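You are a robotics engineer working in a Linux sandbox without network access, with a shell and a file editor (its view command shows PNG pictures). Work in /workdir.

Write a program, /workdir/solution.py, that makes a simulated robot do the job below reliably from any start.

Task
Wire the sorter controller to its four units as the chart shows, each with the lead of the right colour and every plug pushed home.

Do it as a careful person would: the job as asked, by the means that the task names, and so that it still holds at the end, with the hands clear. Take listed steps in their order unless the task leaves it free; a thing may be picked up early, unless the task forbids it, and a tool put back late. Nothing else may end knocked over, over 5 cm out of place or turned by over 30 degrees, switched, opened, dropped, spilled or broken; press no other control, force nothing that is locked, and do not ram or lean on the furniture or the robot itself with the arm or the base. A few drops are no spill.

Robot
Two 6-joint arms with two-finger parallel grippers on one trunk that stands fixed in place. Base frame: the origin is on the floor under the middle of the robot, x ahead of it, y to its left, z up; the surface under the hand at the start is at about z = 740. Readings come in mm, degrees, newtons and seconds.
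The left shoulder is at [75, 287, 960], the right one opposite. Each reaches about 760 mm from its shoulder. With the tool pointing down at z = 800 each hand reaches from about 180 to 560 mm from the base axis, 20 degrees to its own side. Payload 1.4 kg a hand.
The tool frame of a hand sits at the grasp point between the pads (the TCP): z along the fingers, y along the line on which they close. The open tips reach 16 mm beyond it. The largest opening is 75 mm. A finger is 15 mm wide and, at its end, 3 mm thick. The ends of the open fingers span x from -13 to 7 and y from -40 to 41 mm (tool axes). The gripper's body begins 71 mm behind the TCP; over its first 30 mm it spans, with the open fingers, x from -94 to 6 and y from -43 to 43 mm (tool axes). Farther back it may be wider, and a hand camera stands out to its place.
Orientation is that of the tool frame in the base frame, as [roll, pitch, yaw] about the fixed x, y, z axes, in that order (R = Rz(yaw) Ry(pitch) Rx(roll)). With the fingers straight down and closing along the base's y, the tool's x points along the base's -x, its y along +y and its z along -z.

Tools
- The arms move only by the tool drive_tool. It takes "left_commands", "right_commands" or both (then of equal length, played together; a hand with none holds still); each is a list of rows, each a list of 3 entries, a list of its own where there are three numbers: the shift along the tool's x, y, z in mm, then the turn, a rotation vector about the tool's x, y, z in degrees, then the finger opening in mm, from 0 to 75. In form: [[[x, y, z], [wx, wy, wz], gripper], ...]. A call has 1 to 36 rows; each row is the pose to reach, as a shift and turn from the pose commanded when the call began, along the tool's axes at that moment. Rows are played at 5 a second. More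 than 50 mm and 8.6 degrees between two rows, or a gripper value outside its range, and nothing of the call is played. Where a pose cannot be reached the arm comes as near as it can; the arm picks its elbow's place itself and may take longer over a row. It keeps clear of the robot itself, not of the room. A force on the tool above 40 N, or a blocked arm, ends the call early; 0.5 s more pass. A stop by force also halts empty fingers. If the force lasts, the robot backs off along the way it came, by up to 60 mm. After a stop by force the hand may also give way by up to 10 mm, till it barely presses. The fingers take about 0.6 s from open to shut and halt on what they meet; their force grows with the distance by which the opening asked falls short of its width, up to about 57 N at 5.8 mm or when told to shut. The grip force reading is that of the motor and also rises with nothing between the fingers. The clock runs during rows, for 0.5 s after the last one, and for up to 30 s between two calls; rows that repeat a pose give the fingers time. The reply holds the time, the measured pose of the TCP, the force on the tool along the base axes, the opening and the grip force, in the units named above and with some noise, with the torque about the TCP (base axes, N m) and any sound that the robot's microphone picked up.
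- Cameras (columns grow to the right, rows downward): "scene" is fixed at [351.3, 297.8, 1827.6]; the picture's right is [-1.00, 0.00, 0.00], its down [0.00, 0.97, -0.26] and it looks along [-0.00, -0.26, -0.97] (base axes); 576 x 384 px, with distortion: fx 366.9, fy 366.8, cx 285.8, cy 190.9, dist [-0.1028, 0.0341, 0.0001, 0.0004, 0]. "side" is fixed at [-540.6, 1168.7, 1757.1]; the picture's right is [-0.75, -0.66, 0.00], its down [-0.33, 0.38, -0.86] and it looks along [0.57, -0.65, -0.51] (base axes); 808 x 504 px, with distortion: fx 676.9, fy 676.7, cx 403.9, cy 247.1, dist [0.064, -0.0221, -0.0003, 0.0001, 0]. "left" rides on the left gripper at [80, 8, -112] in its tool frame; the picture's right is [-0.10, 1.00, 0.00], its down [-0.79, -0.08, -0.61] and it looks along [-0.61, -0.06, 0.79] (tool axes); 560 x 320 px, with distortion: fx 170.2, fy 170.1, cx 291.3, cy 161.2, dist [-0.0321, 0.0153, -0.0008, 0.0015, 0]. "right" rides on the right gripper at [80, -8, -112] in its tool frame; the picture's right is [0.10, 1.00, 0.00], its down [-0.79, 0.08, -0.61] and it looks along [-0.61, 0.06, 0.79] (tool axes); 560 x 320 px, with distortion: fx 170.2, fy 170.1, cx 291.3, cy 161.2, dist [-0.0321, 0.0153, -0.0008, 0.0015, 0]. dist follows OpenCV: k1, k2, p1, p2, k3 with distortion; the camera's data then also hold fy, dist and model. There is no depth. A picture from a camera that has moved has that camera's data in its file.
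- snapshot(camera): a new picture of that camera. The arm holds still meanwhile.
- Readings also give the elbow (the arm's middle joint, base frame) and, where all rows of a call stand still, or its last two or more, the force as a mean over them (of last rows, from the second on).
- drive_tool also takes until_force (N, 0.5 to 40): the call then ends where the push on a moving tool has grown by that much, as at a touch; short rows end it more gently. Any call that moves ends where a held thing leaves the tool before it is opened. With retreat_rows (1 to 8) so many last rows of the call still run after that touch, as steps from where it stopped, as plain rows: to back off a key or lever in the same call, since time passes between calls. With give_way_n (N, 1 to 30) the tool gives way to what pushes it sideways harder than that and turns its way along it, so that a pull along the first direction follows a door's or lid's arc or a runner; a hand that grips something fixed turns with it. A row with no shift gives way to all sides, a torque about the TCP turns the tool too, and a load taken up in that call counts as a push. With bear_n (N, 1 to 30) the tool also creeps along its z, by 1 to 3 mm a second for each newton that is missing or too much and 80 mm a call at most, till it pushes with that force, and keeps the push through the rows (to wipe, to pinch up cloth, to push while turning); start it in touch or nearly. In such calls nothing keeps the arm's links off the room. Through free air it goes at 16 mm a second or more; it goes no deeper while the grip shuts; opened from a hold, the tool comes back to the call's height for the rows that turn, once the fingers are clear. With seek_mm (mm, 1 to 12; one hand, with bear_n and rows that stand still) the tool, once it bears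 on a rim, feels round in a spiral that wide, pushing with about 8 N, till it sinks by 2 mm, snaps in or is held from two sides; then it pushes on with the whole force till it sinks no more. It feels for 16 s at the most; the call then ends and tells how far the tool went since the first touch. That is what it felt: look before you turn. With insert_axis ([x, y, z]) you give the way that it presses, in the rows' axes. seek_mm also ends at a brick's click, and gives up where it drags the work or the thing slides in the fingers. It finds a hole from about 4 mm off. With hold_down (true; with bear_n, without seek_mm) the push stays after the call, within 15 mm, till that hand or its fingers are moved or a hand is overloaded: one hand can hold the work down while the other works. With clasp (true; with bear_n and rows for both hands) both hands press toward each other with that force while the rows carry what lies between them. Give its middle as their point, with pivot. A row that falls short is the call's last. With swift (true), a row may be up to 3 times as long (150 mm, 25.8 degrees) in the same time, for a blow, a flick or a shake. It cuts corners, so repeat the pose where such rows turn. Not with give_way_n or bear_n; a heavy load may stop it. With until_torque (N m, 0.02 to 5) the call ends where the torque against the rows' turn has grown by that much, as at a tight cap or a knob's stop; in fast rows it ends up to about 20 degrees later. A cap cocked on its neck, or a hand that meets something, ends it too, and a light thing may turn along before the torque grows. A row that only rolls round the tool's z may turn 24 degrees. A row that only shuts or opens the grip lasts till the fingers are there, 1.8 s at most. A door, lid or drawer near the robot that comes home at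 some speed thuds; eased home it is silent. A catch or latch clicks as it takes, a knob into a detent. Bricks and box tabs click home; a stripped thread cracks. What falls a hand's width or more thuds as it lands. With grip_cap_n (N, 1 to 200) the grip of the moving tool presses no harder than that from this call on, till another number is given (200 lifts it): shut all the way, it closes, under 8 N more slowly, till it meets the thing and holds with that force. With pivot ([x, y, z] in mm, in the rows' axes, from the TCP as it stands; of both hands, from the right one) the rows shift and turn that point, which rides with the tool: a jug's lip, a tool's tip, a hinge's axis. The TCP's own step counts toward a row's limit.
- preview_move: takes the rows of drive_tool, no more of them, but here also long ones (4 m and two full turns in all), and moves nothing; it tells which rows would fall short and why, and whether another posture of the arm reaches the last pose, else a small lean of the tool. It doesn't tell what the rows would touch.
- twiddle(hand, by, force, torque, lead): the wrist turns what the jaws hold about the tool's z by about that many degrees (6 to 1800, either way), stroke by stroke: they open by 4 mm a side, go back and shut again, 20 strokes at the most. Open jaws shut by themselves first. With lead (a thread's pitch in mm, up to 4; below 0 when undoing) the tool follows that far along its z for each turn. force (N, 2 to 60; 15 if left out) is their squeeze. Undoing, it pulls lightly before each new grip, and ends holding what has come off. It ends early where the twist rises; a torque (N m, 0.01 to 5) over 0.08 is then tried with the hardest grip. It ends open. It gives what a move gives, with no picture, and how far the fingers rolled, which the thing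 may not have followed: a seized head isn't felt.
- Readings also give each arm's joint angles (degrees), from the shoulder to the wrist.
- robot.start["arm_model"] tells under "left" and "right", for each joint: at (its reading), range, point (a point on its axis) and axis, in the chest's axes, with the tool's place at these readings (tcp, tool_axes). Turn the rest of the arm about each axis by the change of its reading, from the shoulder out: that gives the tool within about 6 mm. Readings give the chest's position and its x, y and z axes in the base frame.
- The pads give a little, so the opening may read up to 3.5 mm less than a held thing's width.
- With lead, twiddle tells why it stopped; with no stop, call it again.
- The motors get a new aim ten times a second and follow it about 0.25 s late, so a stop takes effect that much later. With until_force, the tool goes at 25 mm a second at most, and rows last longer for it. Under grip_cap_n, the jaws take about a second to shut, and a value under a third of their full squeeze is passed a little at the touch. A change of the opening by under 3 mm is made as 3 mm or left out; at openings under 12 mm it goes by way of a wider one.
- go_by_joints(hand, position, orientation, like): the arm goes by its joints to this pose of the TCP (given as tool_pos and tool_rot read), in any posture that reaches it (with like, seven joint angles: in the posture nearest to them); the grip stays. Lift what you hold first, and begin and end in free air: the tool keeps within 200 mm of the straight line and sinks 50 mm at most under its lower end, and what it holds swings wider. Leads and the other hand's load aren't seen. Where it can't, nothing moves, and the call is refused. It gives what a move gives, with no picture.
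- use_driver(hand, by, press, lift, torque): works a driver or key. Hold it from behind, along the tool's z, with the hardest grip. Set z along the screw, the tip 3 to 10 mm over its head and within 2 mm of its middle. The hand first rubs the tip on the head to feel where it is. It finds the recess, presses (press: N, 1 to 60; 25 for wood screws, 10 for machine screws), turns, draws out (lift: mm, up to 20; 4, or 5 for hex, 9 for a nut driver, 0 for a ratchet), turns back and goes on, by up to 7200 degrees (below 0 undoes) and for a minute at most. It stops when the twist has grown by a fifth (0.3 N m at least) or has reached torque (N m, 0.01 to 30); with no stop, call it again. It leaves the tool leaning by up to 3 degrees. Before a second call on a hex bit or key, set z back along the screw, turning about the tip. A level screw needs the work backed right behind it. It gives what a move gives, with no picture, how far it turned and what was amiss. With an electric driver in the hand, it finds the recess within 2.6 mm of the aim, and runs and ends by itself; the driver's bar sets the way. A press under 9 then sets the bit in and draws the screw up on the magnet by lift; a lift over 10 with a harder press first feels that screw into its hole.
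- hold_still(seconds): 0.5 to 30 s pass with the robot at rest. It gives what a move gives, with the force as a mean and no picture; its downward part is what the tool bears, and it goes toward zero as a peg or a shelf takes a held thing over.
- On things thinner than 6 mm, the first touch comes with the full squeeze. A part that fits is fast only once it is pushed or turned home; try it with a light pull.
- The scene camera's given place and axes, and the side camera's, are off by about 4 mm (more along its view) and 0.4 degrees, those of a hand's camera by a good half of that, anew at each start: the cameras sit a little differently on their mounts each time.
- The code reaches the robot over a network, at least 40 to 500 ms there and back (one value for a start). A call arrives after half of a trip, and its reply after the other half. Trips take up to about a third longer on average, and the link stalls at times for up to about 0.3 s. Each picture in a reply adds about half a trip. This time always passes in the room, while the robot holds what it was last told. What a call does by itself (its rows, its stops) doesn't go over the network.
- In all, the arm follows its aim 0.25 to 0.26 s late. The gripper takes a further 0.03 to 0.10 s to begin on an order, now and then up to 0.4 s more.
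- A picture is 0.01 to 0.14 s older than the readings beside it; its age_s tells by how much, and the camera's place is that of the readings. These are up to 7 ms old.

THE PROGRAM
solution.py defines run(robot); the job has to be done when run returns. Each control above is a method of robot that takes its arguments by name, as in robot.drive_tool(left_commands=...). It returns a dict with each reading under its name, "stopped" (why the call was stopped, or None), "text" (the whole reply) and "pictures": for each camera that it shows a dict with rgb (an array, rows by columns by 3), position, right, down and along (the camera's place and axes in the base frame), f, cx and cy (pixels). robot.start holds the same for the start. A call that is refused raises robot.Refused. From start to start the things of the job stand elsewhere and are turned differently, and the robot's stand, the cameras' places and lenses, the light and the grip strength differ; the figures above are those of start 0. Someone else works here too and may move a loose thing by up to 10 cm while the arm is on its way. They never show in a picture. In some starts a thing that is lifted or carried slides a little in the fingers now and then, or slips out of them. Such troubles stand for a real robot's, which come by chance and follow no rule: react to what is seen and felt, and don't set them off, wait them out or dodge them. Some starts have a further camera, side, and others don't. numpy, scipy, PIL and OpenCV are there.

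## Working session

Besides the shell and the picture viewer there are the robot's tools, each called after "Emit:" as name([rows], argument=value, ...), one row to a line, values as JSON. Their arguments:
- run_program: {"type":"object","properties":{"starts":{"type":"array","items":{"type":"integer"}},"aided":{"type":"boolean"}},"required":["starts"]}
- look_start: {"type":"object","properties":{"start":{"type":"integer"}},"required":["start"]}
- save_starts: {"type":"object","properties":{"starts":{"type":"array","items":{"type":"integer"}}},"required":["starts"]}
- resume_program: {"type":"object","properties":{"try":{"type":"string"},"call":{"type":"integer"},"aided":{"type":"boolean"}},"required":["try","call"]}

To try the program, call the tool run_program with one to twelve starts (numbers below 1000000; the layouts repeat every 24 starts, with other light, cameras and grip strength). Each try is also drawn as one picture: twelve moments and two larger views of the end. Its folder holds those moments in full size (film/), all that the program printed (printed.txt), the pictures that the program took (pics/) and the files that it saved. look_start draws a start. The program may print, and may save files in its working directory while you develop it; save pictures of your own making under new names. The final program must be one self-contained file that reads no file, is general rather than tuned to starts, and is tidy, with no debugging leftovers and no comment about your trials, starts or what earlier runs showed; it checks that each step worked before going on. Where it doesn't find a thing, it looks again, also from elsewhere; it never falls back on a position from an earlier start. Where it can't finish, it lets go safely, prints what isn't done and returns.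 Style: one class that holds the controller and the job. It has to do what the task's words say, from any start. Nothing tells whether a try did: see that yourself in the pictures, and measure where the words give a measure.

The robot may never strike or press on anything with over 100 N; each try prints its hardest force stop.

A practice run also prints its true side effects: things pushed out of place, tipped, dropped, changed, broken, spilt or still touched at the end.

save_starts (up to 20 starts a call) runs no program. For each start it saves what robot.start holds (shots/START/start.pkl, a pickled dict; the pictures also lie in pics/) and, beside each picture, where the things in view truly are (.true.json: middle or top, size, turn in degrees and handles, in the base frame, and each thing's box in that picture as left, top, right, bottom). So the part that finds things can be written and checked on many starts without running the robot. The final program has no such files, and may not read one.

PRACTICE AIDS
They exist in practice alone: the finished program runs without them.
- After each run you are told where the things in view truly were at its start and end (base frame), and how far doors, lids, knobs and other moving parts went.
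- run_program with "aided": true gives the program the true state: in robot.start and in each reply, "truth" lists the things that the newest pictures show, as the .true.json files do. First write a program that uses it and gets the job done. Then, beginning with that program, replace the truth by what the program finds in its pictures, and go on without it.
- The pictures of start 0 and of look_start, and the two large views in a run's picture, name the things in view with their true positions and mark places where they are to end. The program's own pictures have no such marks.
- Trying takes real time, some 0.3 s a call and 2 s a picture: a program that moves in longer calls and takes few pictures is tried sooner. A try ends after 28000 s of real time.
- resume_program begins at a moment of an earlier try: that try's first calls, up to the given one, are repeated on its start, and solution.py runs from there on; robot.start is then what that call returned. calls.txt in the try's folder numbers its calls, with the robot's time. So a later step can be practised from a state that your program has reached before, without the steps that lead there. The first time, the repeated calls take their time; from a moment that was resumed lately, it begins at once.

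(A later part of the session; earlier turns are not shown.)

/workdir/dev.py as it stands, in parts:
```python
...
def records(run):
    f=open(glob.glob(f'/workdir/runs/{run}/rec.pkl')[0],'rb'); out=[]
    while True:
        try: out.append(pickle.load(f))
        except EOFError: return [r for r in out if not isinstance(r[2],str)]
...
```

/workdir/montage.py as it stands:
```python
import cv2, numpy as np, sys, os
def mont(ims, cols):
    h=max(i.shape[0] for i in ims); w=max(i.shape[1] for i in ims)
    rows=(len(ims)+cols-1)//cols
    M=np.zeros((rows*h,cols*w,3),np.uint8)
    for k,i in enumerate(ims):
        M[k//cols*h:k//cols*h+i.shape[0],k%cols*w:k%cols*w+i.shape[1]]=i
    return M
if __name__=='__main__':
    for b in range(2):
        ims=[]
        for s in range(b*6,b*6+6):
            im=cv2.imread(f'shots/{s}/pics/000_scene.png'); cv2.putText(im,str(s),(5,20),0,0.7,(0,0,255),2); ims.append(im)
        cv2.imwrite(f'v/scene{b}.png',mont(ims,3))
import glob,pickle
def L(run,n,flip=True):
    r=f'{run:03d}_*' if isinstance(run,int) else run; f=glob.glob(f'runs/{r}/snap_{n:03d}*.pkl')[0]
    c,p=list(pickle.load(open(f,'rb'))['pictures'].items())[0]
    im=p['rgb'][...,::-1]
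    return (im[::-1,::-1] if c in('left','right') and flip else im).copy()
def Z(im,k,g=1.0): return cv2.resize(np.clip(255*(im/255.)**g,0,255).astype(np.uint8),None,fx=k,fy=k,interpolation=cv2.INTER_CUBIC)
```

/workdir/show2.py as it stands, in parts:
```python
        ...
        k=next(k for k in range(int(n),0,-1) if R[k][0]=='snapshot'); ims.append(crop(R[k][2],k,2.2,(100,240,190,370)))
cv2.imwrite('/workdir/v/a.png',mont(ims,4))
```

```bash
cd /workdir && cat src/60_plan.py src/70_find.py
```

```text
    # ------------------------------------------------------------------ room and reach

    def socket_pose(self, socket, x=0.0, y=0.0, z=0.0):
        return self.pose((x, self.SOCKETS[socket] + y, self.SOCKET_Z + z))

    def hand_points(self, opening):
        """Points on the fingers, the gripper's body and the camera, in the tool frame."""
        shares = np.linspace(0, 0.5, 5)[:, None, None, None]
        finger = (self.FINGER[:, None] * shares + self.FINGER * (1 - shares)).reshape(-1, 3) + (0, opening / 2, 0)
        blocks = [self.grid(*np.linspace(low, high, 7).T) for low, high in self.HAND_BLOCKS]
        return np.vstack([finger, finger * (1, -1, 1), *blocks])

    @staticmethod
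    def distance(points, solids):
        """How near the points come to any of the solids; below zero if inside."""
        return min(np.maximum(low - points, points - high).max(1).min() for low, high in solids)

    def clearance(self, pose, opening):
        """How far the hand keeps from the boxes, the seated plugs and the other things on the bench."""
        seated = [((-50, self.SOCKETS[socket] - 8, 30), (0, self.SOCKETS[socket] + 8, 45)) for socket in self.seated]
        return self.distance(self.apply(pose, self.hand_points(opening)), [*self.row_solids(), *seated, *self.KEEP_OUT])

    def neighbours(self, plug):
        return [other for plugs in self.loose.values() for other in plugs if other is not plug]

    def elbow_room(self, pose, opening, plug):
        """How far the hand keeps from the loose plugs but this one."""
        points = self.apply(pose, self.hand_points(opening))
        solids = [self.body_solid(), ((-42, -4, -7), (12, 4, 4))]
        return min([50.0] + [self.distance(self.apply(np.linalg.inv(other.pose), points), solids)
                             for other in self.neighbours(plug)])

    def ease(self, hand, pose):
        """How easily a hand takes a pose; below zero if it is out of reach."""
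        aim, limits = self.as_read(hand, pose), self.arms[hand].limits
        joints, miss = self.solve_joints(hand, aim)
        if miss > 1 or np.minimum(joints - limits[:, 0], limits[:, 1] - joints).min() < 5:
            return -50.0
        points = self.apply(aim, self.hand_points(0))
        margin = np.maximum(points[:, 0] - self.ROBOT_FRONT[0], points[:, 2] - self.ROBOT_FRONT[1]).min()
        return min(joints[2] - 35, 3 * (168 - joints[2]), 100.0 if margin > 0 else margin)

    def best_hand(self, *poses):
        """The hand that takes all the poses most easily, and how easily; the one at work is preferred."""
        eases = {hand: min(self.ease(hand, pose) for pose in poses) for hand in self.HANDS}
        hand = max(eases, key=lambda hand: eases[hand] + 12 * (eases[hand] > 12 and not self.arms[hand].parked))
        return hand, eases[hand]

    def seat_pose(self, socket):
        """The tool's pose with a plug pushed home."""
        return self.hand_pose(self.apply(self.socket_pose(socket), self.GRIP))

    def new_grasp(self, **choices):
        """A way to take a plug: the plain one, but for the given choices."""
        plain = dict(hand=None, tilt=self.TILT, slant=1, opening=30, ahead=0, aside=0, lift=0, roll=0, crossed=False)
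        return SimpleNamespace(**{**plain, **choices})

    def grasp_pose(self, pose, grasp, back=0.0, up=0.0):
        """The tool's pose at the grip on a plug in that pose, or so far back and up from it."""
        yaw, pitch, _ = self.angles(pose)
        x, y, z = self.apply(pose, self.GRIP + (grasp.ahead, 0, 0))
        lowest = 0.5 + grasp.opening / 2 * abs(np.sin(np.radians(grasp.roll)))
        tip = self.apply(self.pose((x, y, max(z, lowest)), yaw), (-back, grasp.aside, up + grasp.lift))
        return self.hand_pose(tip, yaw, grasp.tilt + np.clip(pitch, -14, 5), grasp.roll)

    def grasp_path(self, pose, grasp):
        return [self.grasp_pose(pose, grasp, back * grasp.slant, up) for back, up in (*self.APPROACH, (0, 0))]

    def plan_grasp(self, plug, socket):
        """The hand, its stance and its opening for a plug, or None if the fingers cannot get at it."""
        for ahead, (tilt, slant) in product((0, self.FRONT_GRIP), self.STANCES):
            grasp = self.new_grasp(tilt=tilt, slant=slant, ahead=ahead, crossed=self.crossed(plug) > 0.07)
            if self.fit_fingers(plug, grasp):
                path = self.grasp_path(plug.pose, grasp)
                for poses in ([path[0], path[3], self.seat_pose(socket)], path[::3]):
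                    grasp.hand, ease = self.best_hand(*poses)
                    if min(ease, self.ease(grasp.hand, path[1])) >= 0:
                        return grasp
        return None

    def fit_fingers(self, plug, grasp):
        """Sets a grasp's opening, shift and roll to suit the room round a plug; tells whether any do."""
        for rolls in ((0,), (-12, 12)):
            options = []
            for grasp.roll in rolls:
                for grasp.opening, grasp.aside in ((34, 0), (30, 0), (30, 2), (30, -2), (26, 0), (26, 2), (26, -2)):
                    path = self.grasp_path(plug.pose, grasp)[1:]
                    if all(self.clearance(pose, grasp.opening) > 4 for pose in path[::-1]):
                        play = grasp.opening / 2 - 8 - abs(grasp.aside)
                        room = min(self.elbow_room(path[-1], grasp.opening, plug), play)
                        options.append((room, grasp.opening, grasp.aside, grasp.roll))
            if options and max(options)[0] > 1.5:
                _, grasp.opening, grasp.aside, grasp.roll = max(options)
                return True
        return False

    def suits(self, hand, grip, socket):
        """Whether the hand can push a plug home as it holds it; a flat pin does not enter on its side."""
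        pose = self.socket_pose(socket) @ np.linalg.inv(grip)
        low = self.apply(pose, self.hand_points(15))[:, 2].min()
        log(self.robot.n, "   suits", f1((self.clearance(pose, 15), low, self.ease(hand, pose))))  # dbg
        held = self.holds_plug(hand) and (self.colour_of(socket) in self.ROUND or self.reading[hand + "_width"] > 14)
        return held and self.clearance(pose, 15) > 2 and low > 20 and self.ease(hand, pose) > -5

    # ------------------------------------------------------------------ order of work

    def colour_of(self, socket):
        return next(colour for colour, sockets in self.CHART.items() if socket in sockets)

    def other_end(self, socket):
        return next(end for end in self.CHART[self.colour_of(socket)] if end != socket)

    def empty_sockets(self, colour):
        return [socket for socket in self.CHART[colour] if socket not in self.seated]

    def plug_for(self, socket):
        """The loose plug that belongs in a socket, as it was last seen, or None."""
        colour = self.colour_of(socket)
        plugs, (inner, outer) = self.loose[colour], self.CHART[colour]
        side = np.sign(self.SOCKETS[outer])
        plugs = sorted(plugs, key=lambda plug: side * plug.pose[1, 3])
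        if len(plugs) == 1 and len(self.empty_sockets(colour)) == 2:
            return plugs[0] if (side * plugs[0].pose[1, 3] > 215) == (socket == outer) else None
        return plugs[0 if socket == inner else -1] if plugs else None

    def lane_gap(self, socket, pose):
        """How far the grip on a plug in that pose is from the lead that hangs from a socket."""
        x, y, _ = self.apply(pose, self.GRIP)
        return np.hypot(min(x + 85, 0), y - self.SOCKETS[socket])

    def covers(self, socket, pose):
        """How much the lead from a socket would be in the way of a plug in that pose.

        Where it hangs in the air this goes up to 1; where it sags toward its other end, to 0.3.
        """
        toward = sum(self.SOCKETS[end] - self.SOCKETS[socket] for end in self.CHART[self.colour_of(socket)])
        aside = np.linspace(0, min(abs(toward), 200), 50)
        course = np.c_[-np.interp(aside, *self.SAG), self.SOCKETS[socket] + np.sign(toward) * aside]
        gap = np.linalg.norm(course - self.apply(pose, self.GRIP)[:2], axis=1).min()
        return max(np.clip((44 - self.lane_gap(socket, pose)) / 24, 0, 1), np.clip((36 - gap) / 60, 0, 0.3))

    def crossed(self, plug):
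        """The share of a plug's length along which other leads show on both its sides."""
        sides = [self.apply(plug.pose, self.grid(np.arange(-30, 21, 2.0), [y], [5])) for y in (-12, 12)]
        return min(self.sample(plug.view.others[plug.colour], self.pixels(plug.view, side)).mean() for side in sides)

    def strain(self, plug, socket, y):
        """What speaks against taking a plug there: it would tug at its other end, or drag that off the bench."""
        end = self.other_end(socket)
        if end in self.seated:
            return 3 * max(0, abs(y - self.SOCKETS[end]) - 320)
        others = [other.pose[:2, 3] for other in self.loose[plug.colour] if other is not plug]
        own_x, own_y = plug.pose[:2, 3]
        return sum((0.3 if min(x, own_x) > -125 else 5) * max(0, abs(y - place) - abs(own_y - place) - 80)
                   for x, place in others)

    def free_spot(self, plug, socket, hand, tilt):
        """A clear place for a plug that the hand reaches at that tilt, and from which it can go to its socket."""
        def cost(spot):
            x, y = spot[:2, 3]
            crowd = sum(max(0, 55 - np.hypot((x - other.pose[0, 3]) / 2, y - other.pose[1, 3]))
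                        for other in self.neighbours(plug))
            lanes = sum(self.covers(other, spot) * (5 if other in self.seated else 1)
                        for other in self.SOCKETS if other != socket)
            ways = 0.15 * abs(y - self.SOCKETS[socket]) + 0.6 * abs(y - plug.pose[1, 3])
            again = sum(max(0, 50 - np.hypot(x - place[0], y - place[1])) for place in self.tried_at[socket])
            return 6 * crowd + 3 * again + 200 * lanes + self.strain(plug, socket, y) + ways - x

        spots = sorted(map(self.pose, self.grid((-28, -45, -65, -85), np.arange(-430, 431, 5.0), [7])), key=cost)
        for spot in spots[:120]:
            tip = self.apply(spot, self.GRIP)
            poses = [self.hand_pose(tip + (0, 0, up), 0, tilt) for up in (0, self.CARRY_HEIGHT)]
            reached = all(self.ease(hand, pose) > 0 for pose in poses)
            if reached and self.best_hand(self.hand_pose(tip), self.seat_pose(socket))[1] > 0:
                return spot
        return spots[0]

    def cost(self, socket):
        """What speaks against filling a socket next.

        The controller's ends come first, for they lie close together and the other ends would
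        shove them into each other; if it can be helped, no lead is hung or drawn over a loose plug.
        """
        plug, cost = self.plug_for(socket), 2.0 * self.failures[socket]
        if plug is None:
            return cost - 3
        inner, outer = self.CHART[plug.colour]
        if socket == outer:
            cost += 3 * (inner not in self.seated) + 4 * any(ends[0] not in self.seated for ends in self.CHART.values())
        low, high = sorted((plug.pose[1, 3], self.SOCKETS[socket]))
        for other in self.neighbours(plug):
            cost += 3 * self.covers(socket, other.pose) + 1.2 * (low < other.pose[1, 3] < high)
        cost += 8 * self.crossed(plug) + 30 * (self.waits_for.get(socket) in self.open_sockets())
        cost -= np.interp(plug.pose[0, 3], (-140, -90), (0.7, 0))
        cost -= 12 * (self.stranded(plug) and self.failures[socket] < 2)
        return cost + 0.4 * self.arms[self.HANDS[int(self.SOCKETS[socket] < 0)]].parked

    def stranded(self, plug):
        """Whether a plug lies at the bench's edge or deep among the boxes, where later leads would cut it off."""
        x, y = plug.pose[:2, 3]
        return bool(x < -152 or x > (12 if abs(y) < 352 else 70))

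    def open_sockets(self):
        return [socket for socket in self.SOCKETS
                if socket not in self.seated and self.failures[socket] < self.MOST_FAILURES]

    def in_lane(self, socket):
        """The other sockets whose loose plugs lie where this one's lead would hang."""
        plugs = {other: self.plug_for(other) for other in self.open_sockets() if other != socket}
        return [other for other, plug in plugs.items()
                if plug is not None and self.covers(socket, plug.pose) > 0.5 and self.shifts[other] < 3]

    def next_step(self):
        """The socket whose plug is next, and whether that goes in or only out of the way."""
        socket = min(self.open_sockets(), key=self.cost)
        plug = self.plug_for(socket)
        if plug is None:
            return socket, True
        urgent = self.stranded(plug)
        if self.in_lane(socket) and not urgent:
            socket, urgent = self.in_lane(socket)[0], True
        inner = self.CHART[self.colour_of(socket)][0]
        early = urgent and socket != inner and inner in self.open_sockets() and self.shifts[socket] < 3
        return socket, not (early or self.in_lane(socket))
    # ------------------------------------------------------------------ searching

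    def view_pose(self, x, y):
        """A pose from which the hand's camera has a good view of a place on the bench."""
        return self.hand_pose((np.clip(x - 85, -175, -45), np.clip(y, -430, 430), self.FREE_HEIGHT),
                              0, np.interp(x, (-170, -70), (18, 30)))

    def view_from(self, pose, hand=None):
        """Looks from a pose and notes the plugs that lie in view."""
        hand = hand or self.best_hand(pose)[0]
        self.travel(hand, pose, 75.0)
        view = self.look(hand)
        if view.placed:
            self.note_loose(view)
        log(self.robot.n, "view", hand, f1(self.tip(hand)), "%.2f" % view.match.agree, *["%s%s%.1f(%d,%d,%d,%d)" % (c[0], "*" * (p.view is view), p.score, *p.pose[:2, 3], *self.angles(p.pose)[:2]) for c in self.CHART for p in self.loose[c]])  # dbg
        return view

    def note_loose(self, view):
        """Brings the list of loose plugs up to date; what a far view shows counts for less."""
        for colour, known in self.loose.items():
            wanted, fresh = len(self.empty_sockets(colour)), []
            for plug in self.find_plugs(view, colour) if wanted else ():
                if self.in_plain_view(view, plug.pose):
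                    fresh.append(plug)
                elif all(self.apart(plug, other) > 35 for other in known):
                    plug.score -= 0.2
                    fresh.append(plug)
            for plug in known:
                plug.score -= 0.3 * self.in_plain_view(view, plug.pose)
            plugs = []
            for plug in sorted(fresh + known, key=lambda plug: -plug.score - 0.3 * (plug.view is view)):
                if plug.score > 1.2 and all(self.apart(plug, other) > (24 if plug.view is other.view else 110)
                                            for other in plugs):
                    plugs.append(plug)
            self.loose[colour] = plugs[:wanted]

    def in_plain_view(self, view, pose):
        """Whether a plug in that pose would show whole, near and away from the picture's rim."""
        ends = self.apply(pose, [(5, 0, 5), (-14, 0, 5), (-45, 0, 5)])
        seen = self.apply(np.linalg.inv(view.pose), ends[1])
        return bool(np.linalg.norm(seen) < 350 and self.unit(seen)[2] > 0.68
                    and self.sample(view.free, self.pixels(view, ends)).min() > 0.9)

    def locate(self, socket):
        """The plug for a socket, just seen from near by; it is searched for if it is not where it was."""
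        plug = self.plug_for(socket)
        expected = plug.pose[:2, 3] if plug else (-40, np.clip(1.6 * self.SOCKETS[socket], -400, 400))
        places, visited = sorted(self.SEARCH, key=lambda place: np.hypot(*np.subtract(place, expected)))[:10], []
        while places and len(visited) < 16:
            if plug is not None and not self.among(plug.pose[:2, 3], visited):
                aside = (0, 45, -45)[self.failures[socket] % 3]
                places = [plug.pose[:2, 3] + (0, aside), plug.pose[:2, 3] + (85, 0)] + places
            visited.append(places.pop(0))
            pose, grasp = self.view_pose(*visited[-1]), plug and self.plan_grasp(plug, socket)
            view = self.view_from(pose, grasp.hand if grasp and self.ease(grasp.hand, pose) > 0 else None)
            plug = self.plug_for(socket)
            if plug is not None and plug.view is view and self.among(plug.pose[:2, 3], visited):
                return plug
        return None

    @staticmethod
    def among(place, places):
        return any(np.hypot(*np.subtract(place, other)) < 60 for other in places)

    def follow_plug(self, view, plug):
        """Updates a plug's pose from a close picture; tells whether it still seems to lie there.

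        A picture from close behind tells the heading and the side well, but not the distance.
        """
        seen = [other for other in self.find_plugs(view, plug.colour, plug.pose[:2, 3], 45) if other.score > 1.4]
        fits = [self.refine(view, other.pose) for other in [plug] + seen[:1]]
        pose, agree = max(fits, key=lambda fit: fit[1] + 0.06 * (fit is fits[0]))
        log(self.robot.n, "   follow", "%.2f" % view.match.agree, *[f1(p[:3, 3]) + f1(self.angles(p)) + "%.2f" % a for p, a in fits], *["%.2f" % o.score for o in seen])  # dbg
        if agree < 0.67:
            tilted, better = max((self.refine(view, pose) for pose in self.attitudes(plug)),
                                 key=lambda fit: fit[1] + self.refine(plug.view, fit[0])[1])
            if better > max(0.7, agree + 0.15) and abs(self.angles(np.linalg.inv(plug.pose) @ tilted)[0]) > 12:
                log(self.robot.n, "   tilted", f1(tilted[:3, 3]), f1(self.angles(tilted)), "%.2f" % better)  # dbg
                plug.pose = tilted
                return True
        if agree > 0.68 or (seen and self.apart(seen[0], plug) > 6):
            pose = pose if agree > 0.68 else seen[0].pose
            step = np.linalg.inv(plug.pose) @ pose
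            (along, aside, _), turn = self.apply(step, (-14, 0, 0)) + (14, 0, 0), self.angles(step)[0]
            lies_still = abs(along) < 15 and abs(aside) < 6 and abs(turn) < 12
            plug.pose = plug.pose @ self.pose((-14, aside, 0), turn) @ self.pose((14, 0, 0)) if lies_still else pose
        return bool(seen) or agree > (0.3 if plug.colour == "white" else 0.5)

    def inspect(self, *places):
        """Looks down on the sockets round these places along the row and notes how far their plugs stand out."""
        views, seats = [], defaultdict(list)
        for y in places:
            pose = self.hand_pose((-50, y, self.FREE_HEIGHT), 0, 22)
            hand = self.best_hand(pose)[0]
            self.travel(hand, pose, 75.0)
            view = self.look(hand)
            if view.placed:
                views.append(view)
                for socket in [socket for socket, place in self.SOCKETS.items() if abs(place - y) < 100]:
                    seats[socket].append(self.measure_seat(view, socket))
                    if socket in self.seated or seats[socket][-1][1] > 0.45: log(self.robot.n, "   seat", socket, "%.1f %.2f %.2f row %.2f" % (*seats[socket][-1], view.match.agree))  # dbg
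        for socket in seats:
            self.note_seat(socket, *np.transpose(seats[socket]))
        for view in views:
            self.note_loose(view)

    def note_seat(self, socket, gaps, agrees, shares):
        """Brings the state of a socket up to date from one or more measures of it."""
        trusted = agrees > (0.55 if socket in self.seated else 0.68)
        if shares.max() < 0.3 and agrees.max() < (0.68 if shares.max() < -0.5 else 0.42):
            self.seated.pop(socket, None)
        elif trusted.any():
            self.seated[socket] = gaps[trusted].mean()
        if self.seated.get(socket, np.inf) > (self.HOME if "pop" in self.heard else 5.5):
            self.latched.discard(socket)

    def measure_seat(self, view, socket):
        """How far a socket's plug stands out, how well its edges agree, and from -1 to 1 whether its colour shows."""
        prior = np.diag([0.005, 0.015, 0.03, 2, 0.5, 0.3]) ** 2
        guesses = [np.linalg.inv(view.pose) @ self.socket_pose(socket, -gap) for gap in (0, 3, 6, 9)]
        fits = [self.fit(view, self.plug_edges, guess, prior, (2, 1.5)) for guess in guesses]
        found = max(fits, key=lambda fit: fit.agree + 0.03 * (fit is fits[0]))
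        top = self.project(view, self.apply(found.pose, self.grid((-22, -14, -6), (-4, 0, 4), [7])))
        signs = self.evidence(view, self.colour_of(socket), (0, 0))[..., 0]
        return -(view.pose @ found.pose)[0, 3], found.agree, self.sample(signs, top).mean()

    def trace(self, plug):
        """The course of a plug's lead in the picture that showed it: x, y, heading and how well it shows."""
        view, step = plug.view, 6.0
        signs = np.where((view.unblocked > 0) & (view.boxes == 0), view.colours[plug.colour], 0.25)
        signs = cv2.GaussianBlur(np.float32(signs), (0, 0), 0.7)
        starts = self.grid(np.arange(-6, 7, 2.0), np.radians(np.arange(-20, 21, 10.0)))
        places = self.apply(plug.pose, [(-40, aside, 0) for aside in starts[:, 0]])[:, :2]
        paths = np.c_[places, np.radians(self.angles(plug.pose)[0]) + starts[:, 1], np.zeros(len(starts))][:, None]
        scores, bends = np.zeros(len(paths)), np.radians([-18, -9, -3, 3, 9, 18])
        for number in range(26):
            paths, scores = np.repeat(paths, len(bends), 0), (scores[:, None] - 2 * bends ** 2).ravel()
            heading = paths[:, -1, 2] + np.resize(bends, len(paths))
            places = paths[:, -1, :2] - step * np.c_[np.cos(heading), np.sin(heading)]
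            shown = self.sample(signs, self.pixels(view, np.c_[places, np.full(len(places), max(2.5, 6.0 - number))]))
            paths = np.concatenate([paths, np.c_[places, heading, shown][:, None]], axis=1)
            order = np.argsort(-(scores + shown))
            distinct = np.unique(np.round(paths[order, -1, :3] / (1.5, 1.5, 0.15)), axis=0, return_index=True)[1]
            kept = order[np.sort(distinct)[:80]]
            paths, scores = paths[kept], (scores + shown)[kept]
        course = paths[0, 1:]
        course[:, 2] = np.degrees(np.convolve(np.pad(course[:, 2], 1, "edge"), np.ones(3) / 3, "valid"))
        return course
```

```bash
cd /workdir && cat > showp.py <<'EOF'
"""showp.py RUNDIR lo hi [step] : crops of the pictures in a run's pics folder"""
import sys,glob,cv2,numpy as np,os
from montage import mont
d=glob.glob('/workdir/runs/'+sys.argv[1]+'*')[0]
fs=sorted(glob.glob(d+'/pics/*.png'))
sel=[f for f in fs if int(sys.argv[2])<=int(os.path.basename(f).split('_')[0])<=int(sys.argv[3])][::int(sys.argv[4]) if len(sys.argv)>4 else 1]
ims=[]
for f in sel:
    im=cv2.imread(f)[::-1,::-1][70:240,170:390]
    im=cv2.resize(np.uint8(255*(im/255.)**.8),None,fx=1.7,fy=1.7,interpolation=cv2.INTER_CUBIC); cv2.putText(im,os.path.basename(f)[:5],(3,16),0,.6,(255,0,255),2); ims.append(im)
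print(len(ims))
cv2.imwrite('/workdir/v/a.png',mont(ims,5))
EOF
python3 showp.py 057_start154 347 449
```

```text
37
```

View /workdir/v/a.png

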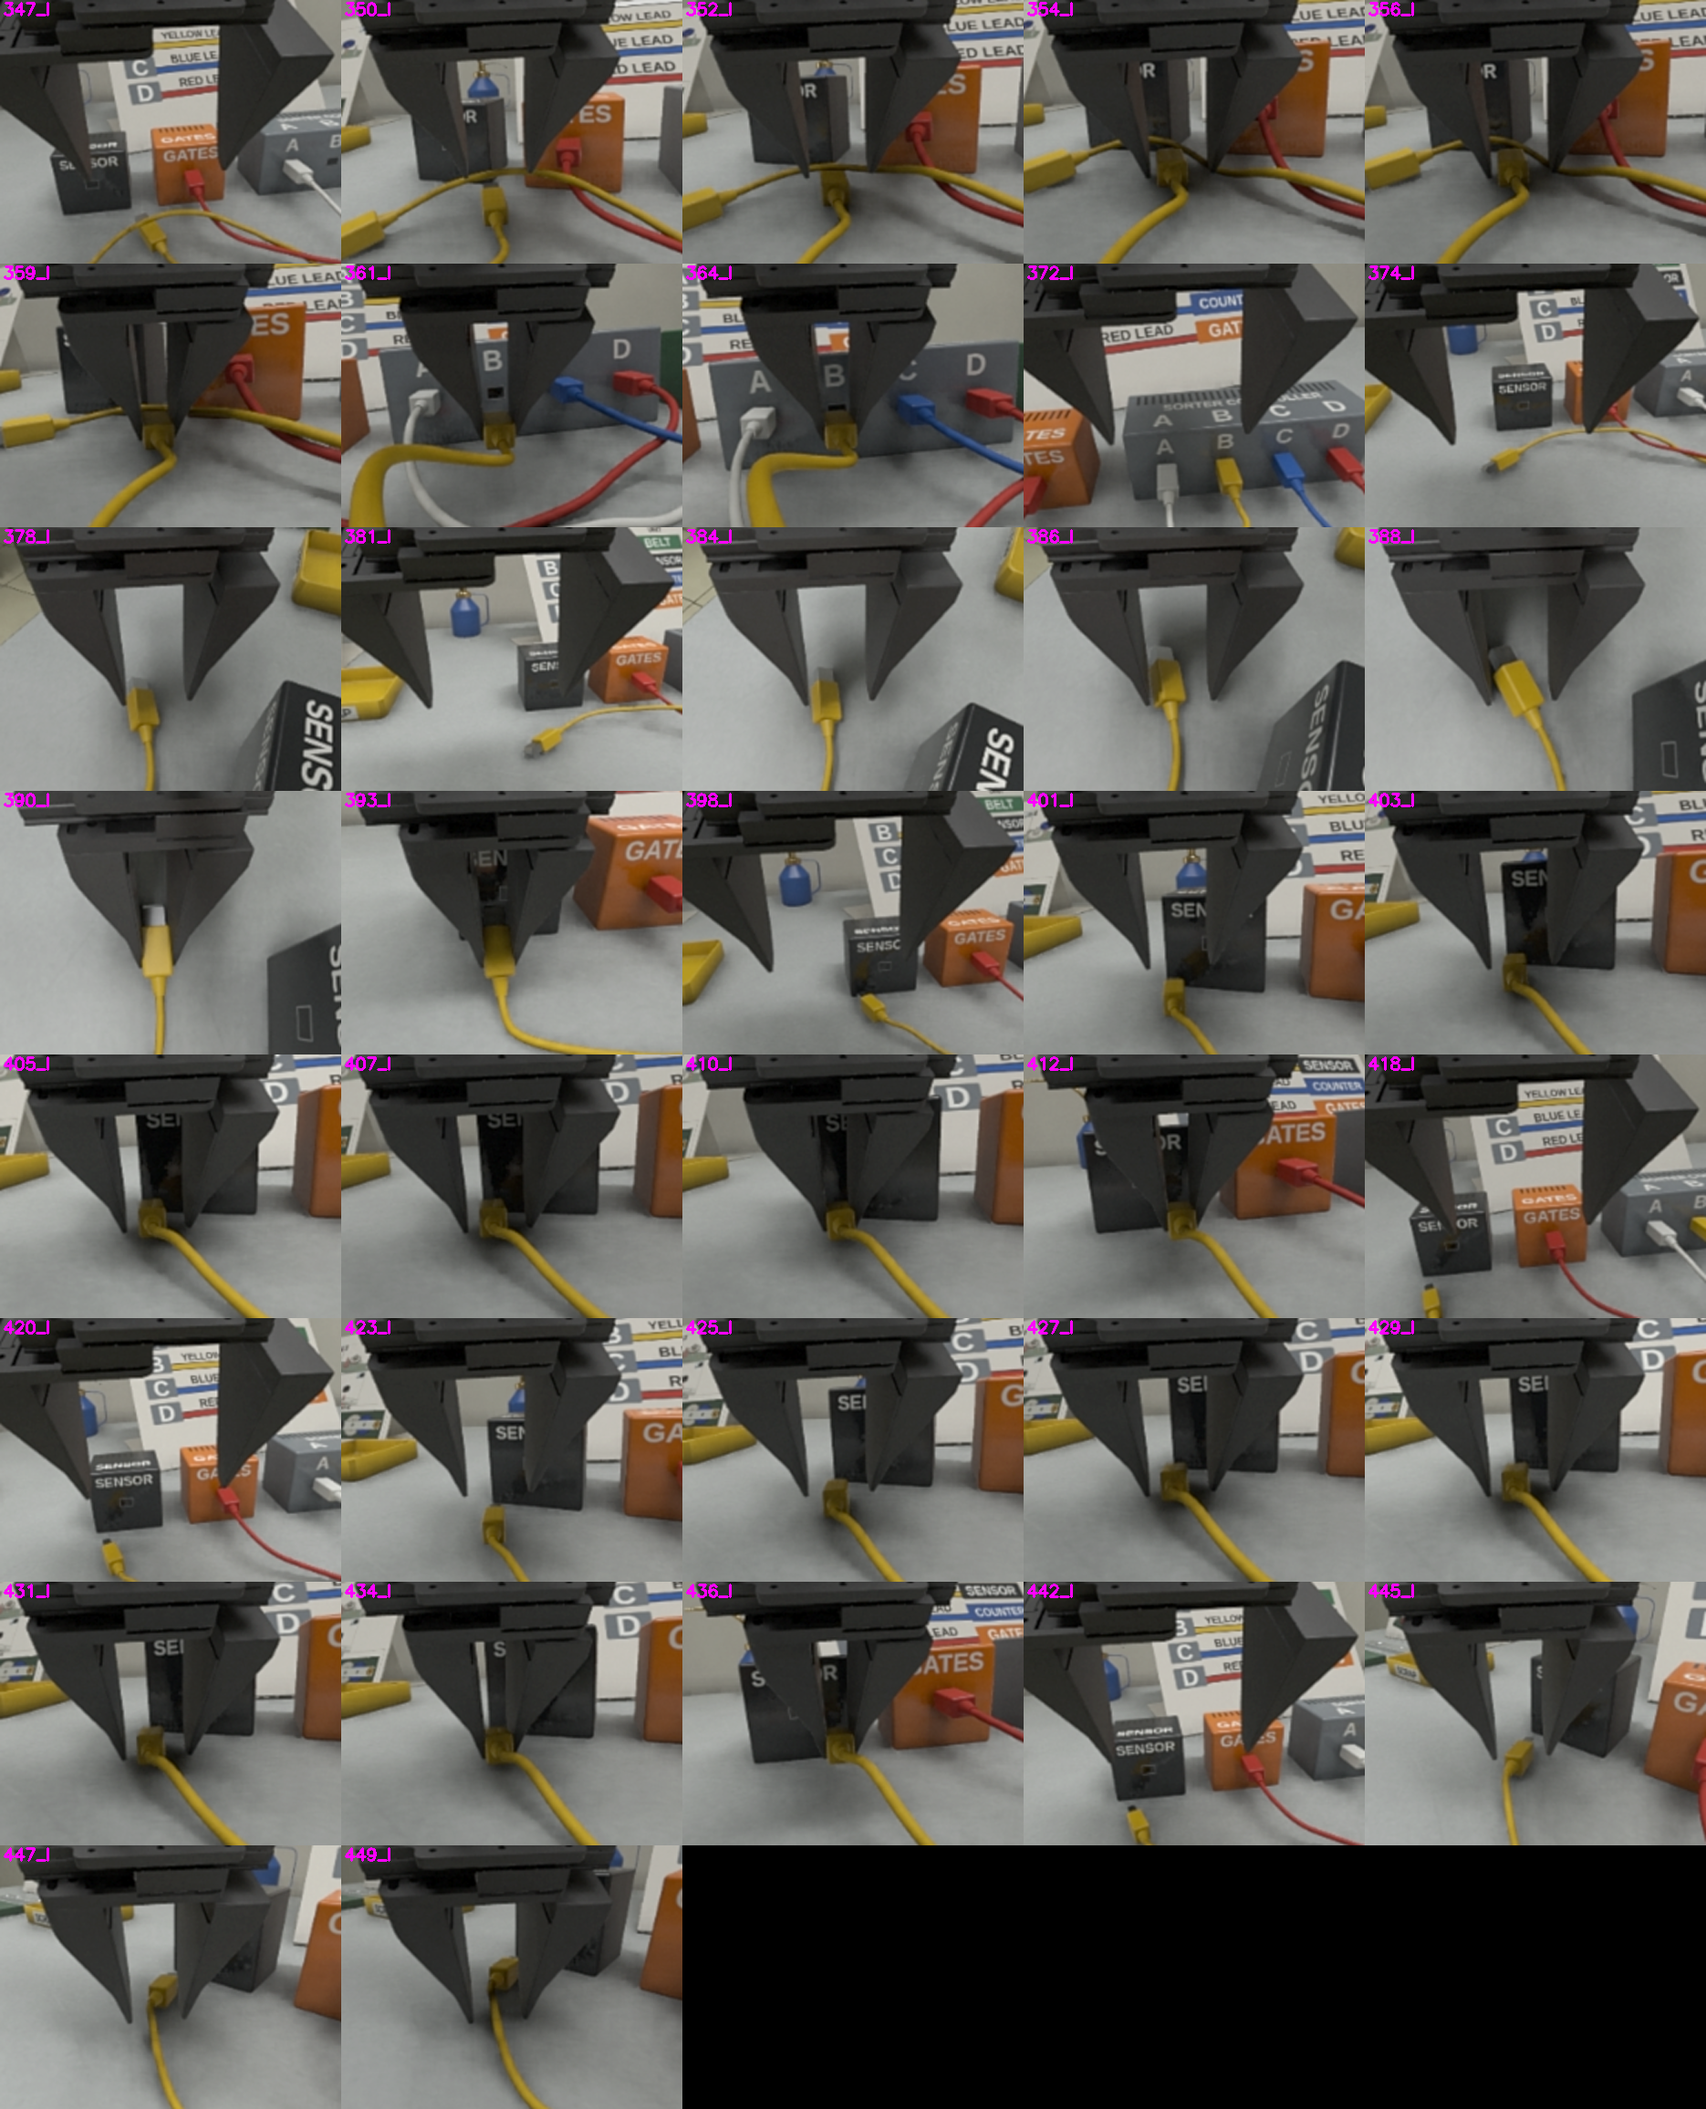

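```bash
cd /workdir && python3 showp.py 057_start154 452 565 && cp v/a.png v/b.png && python3 showp.py 057_start154 567 668
```

```text
39
33
```

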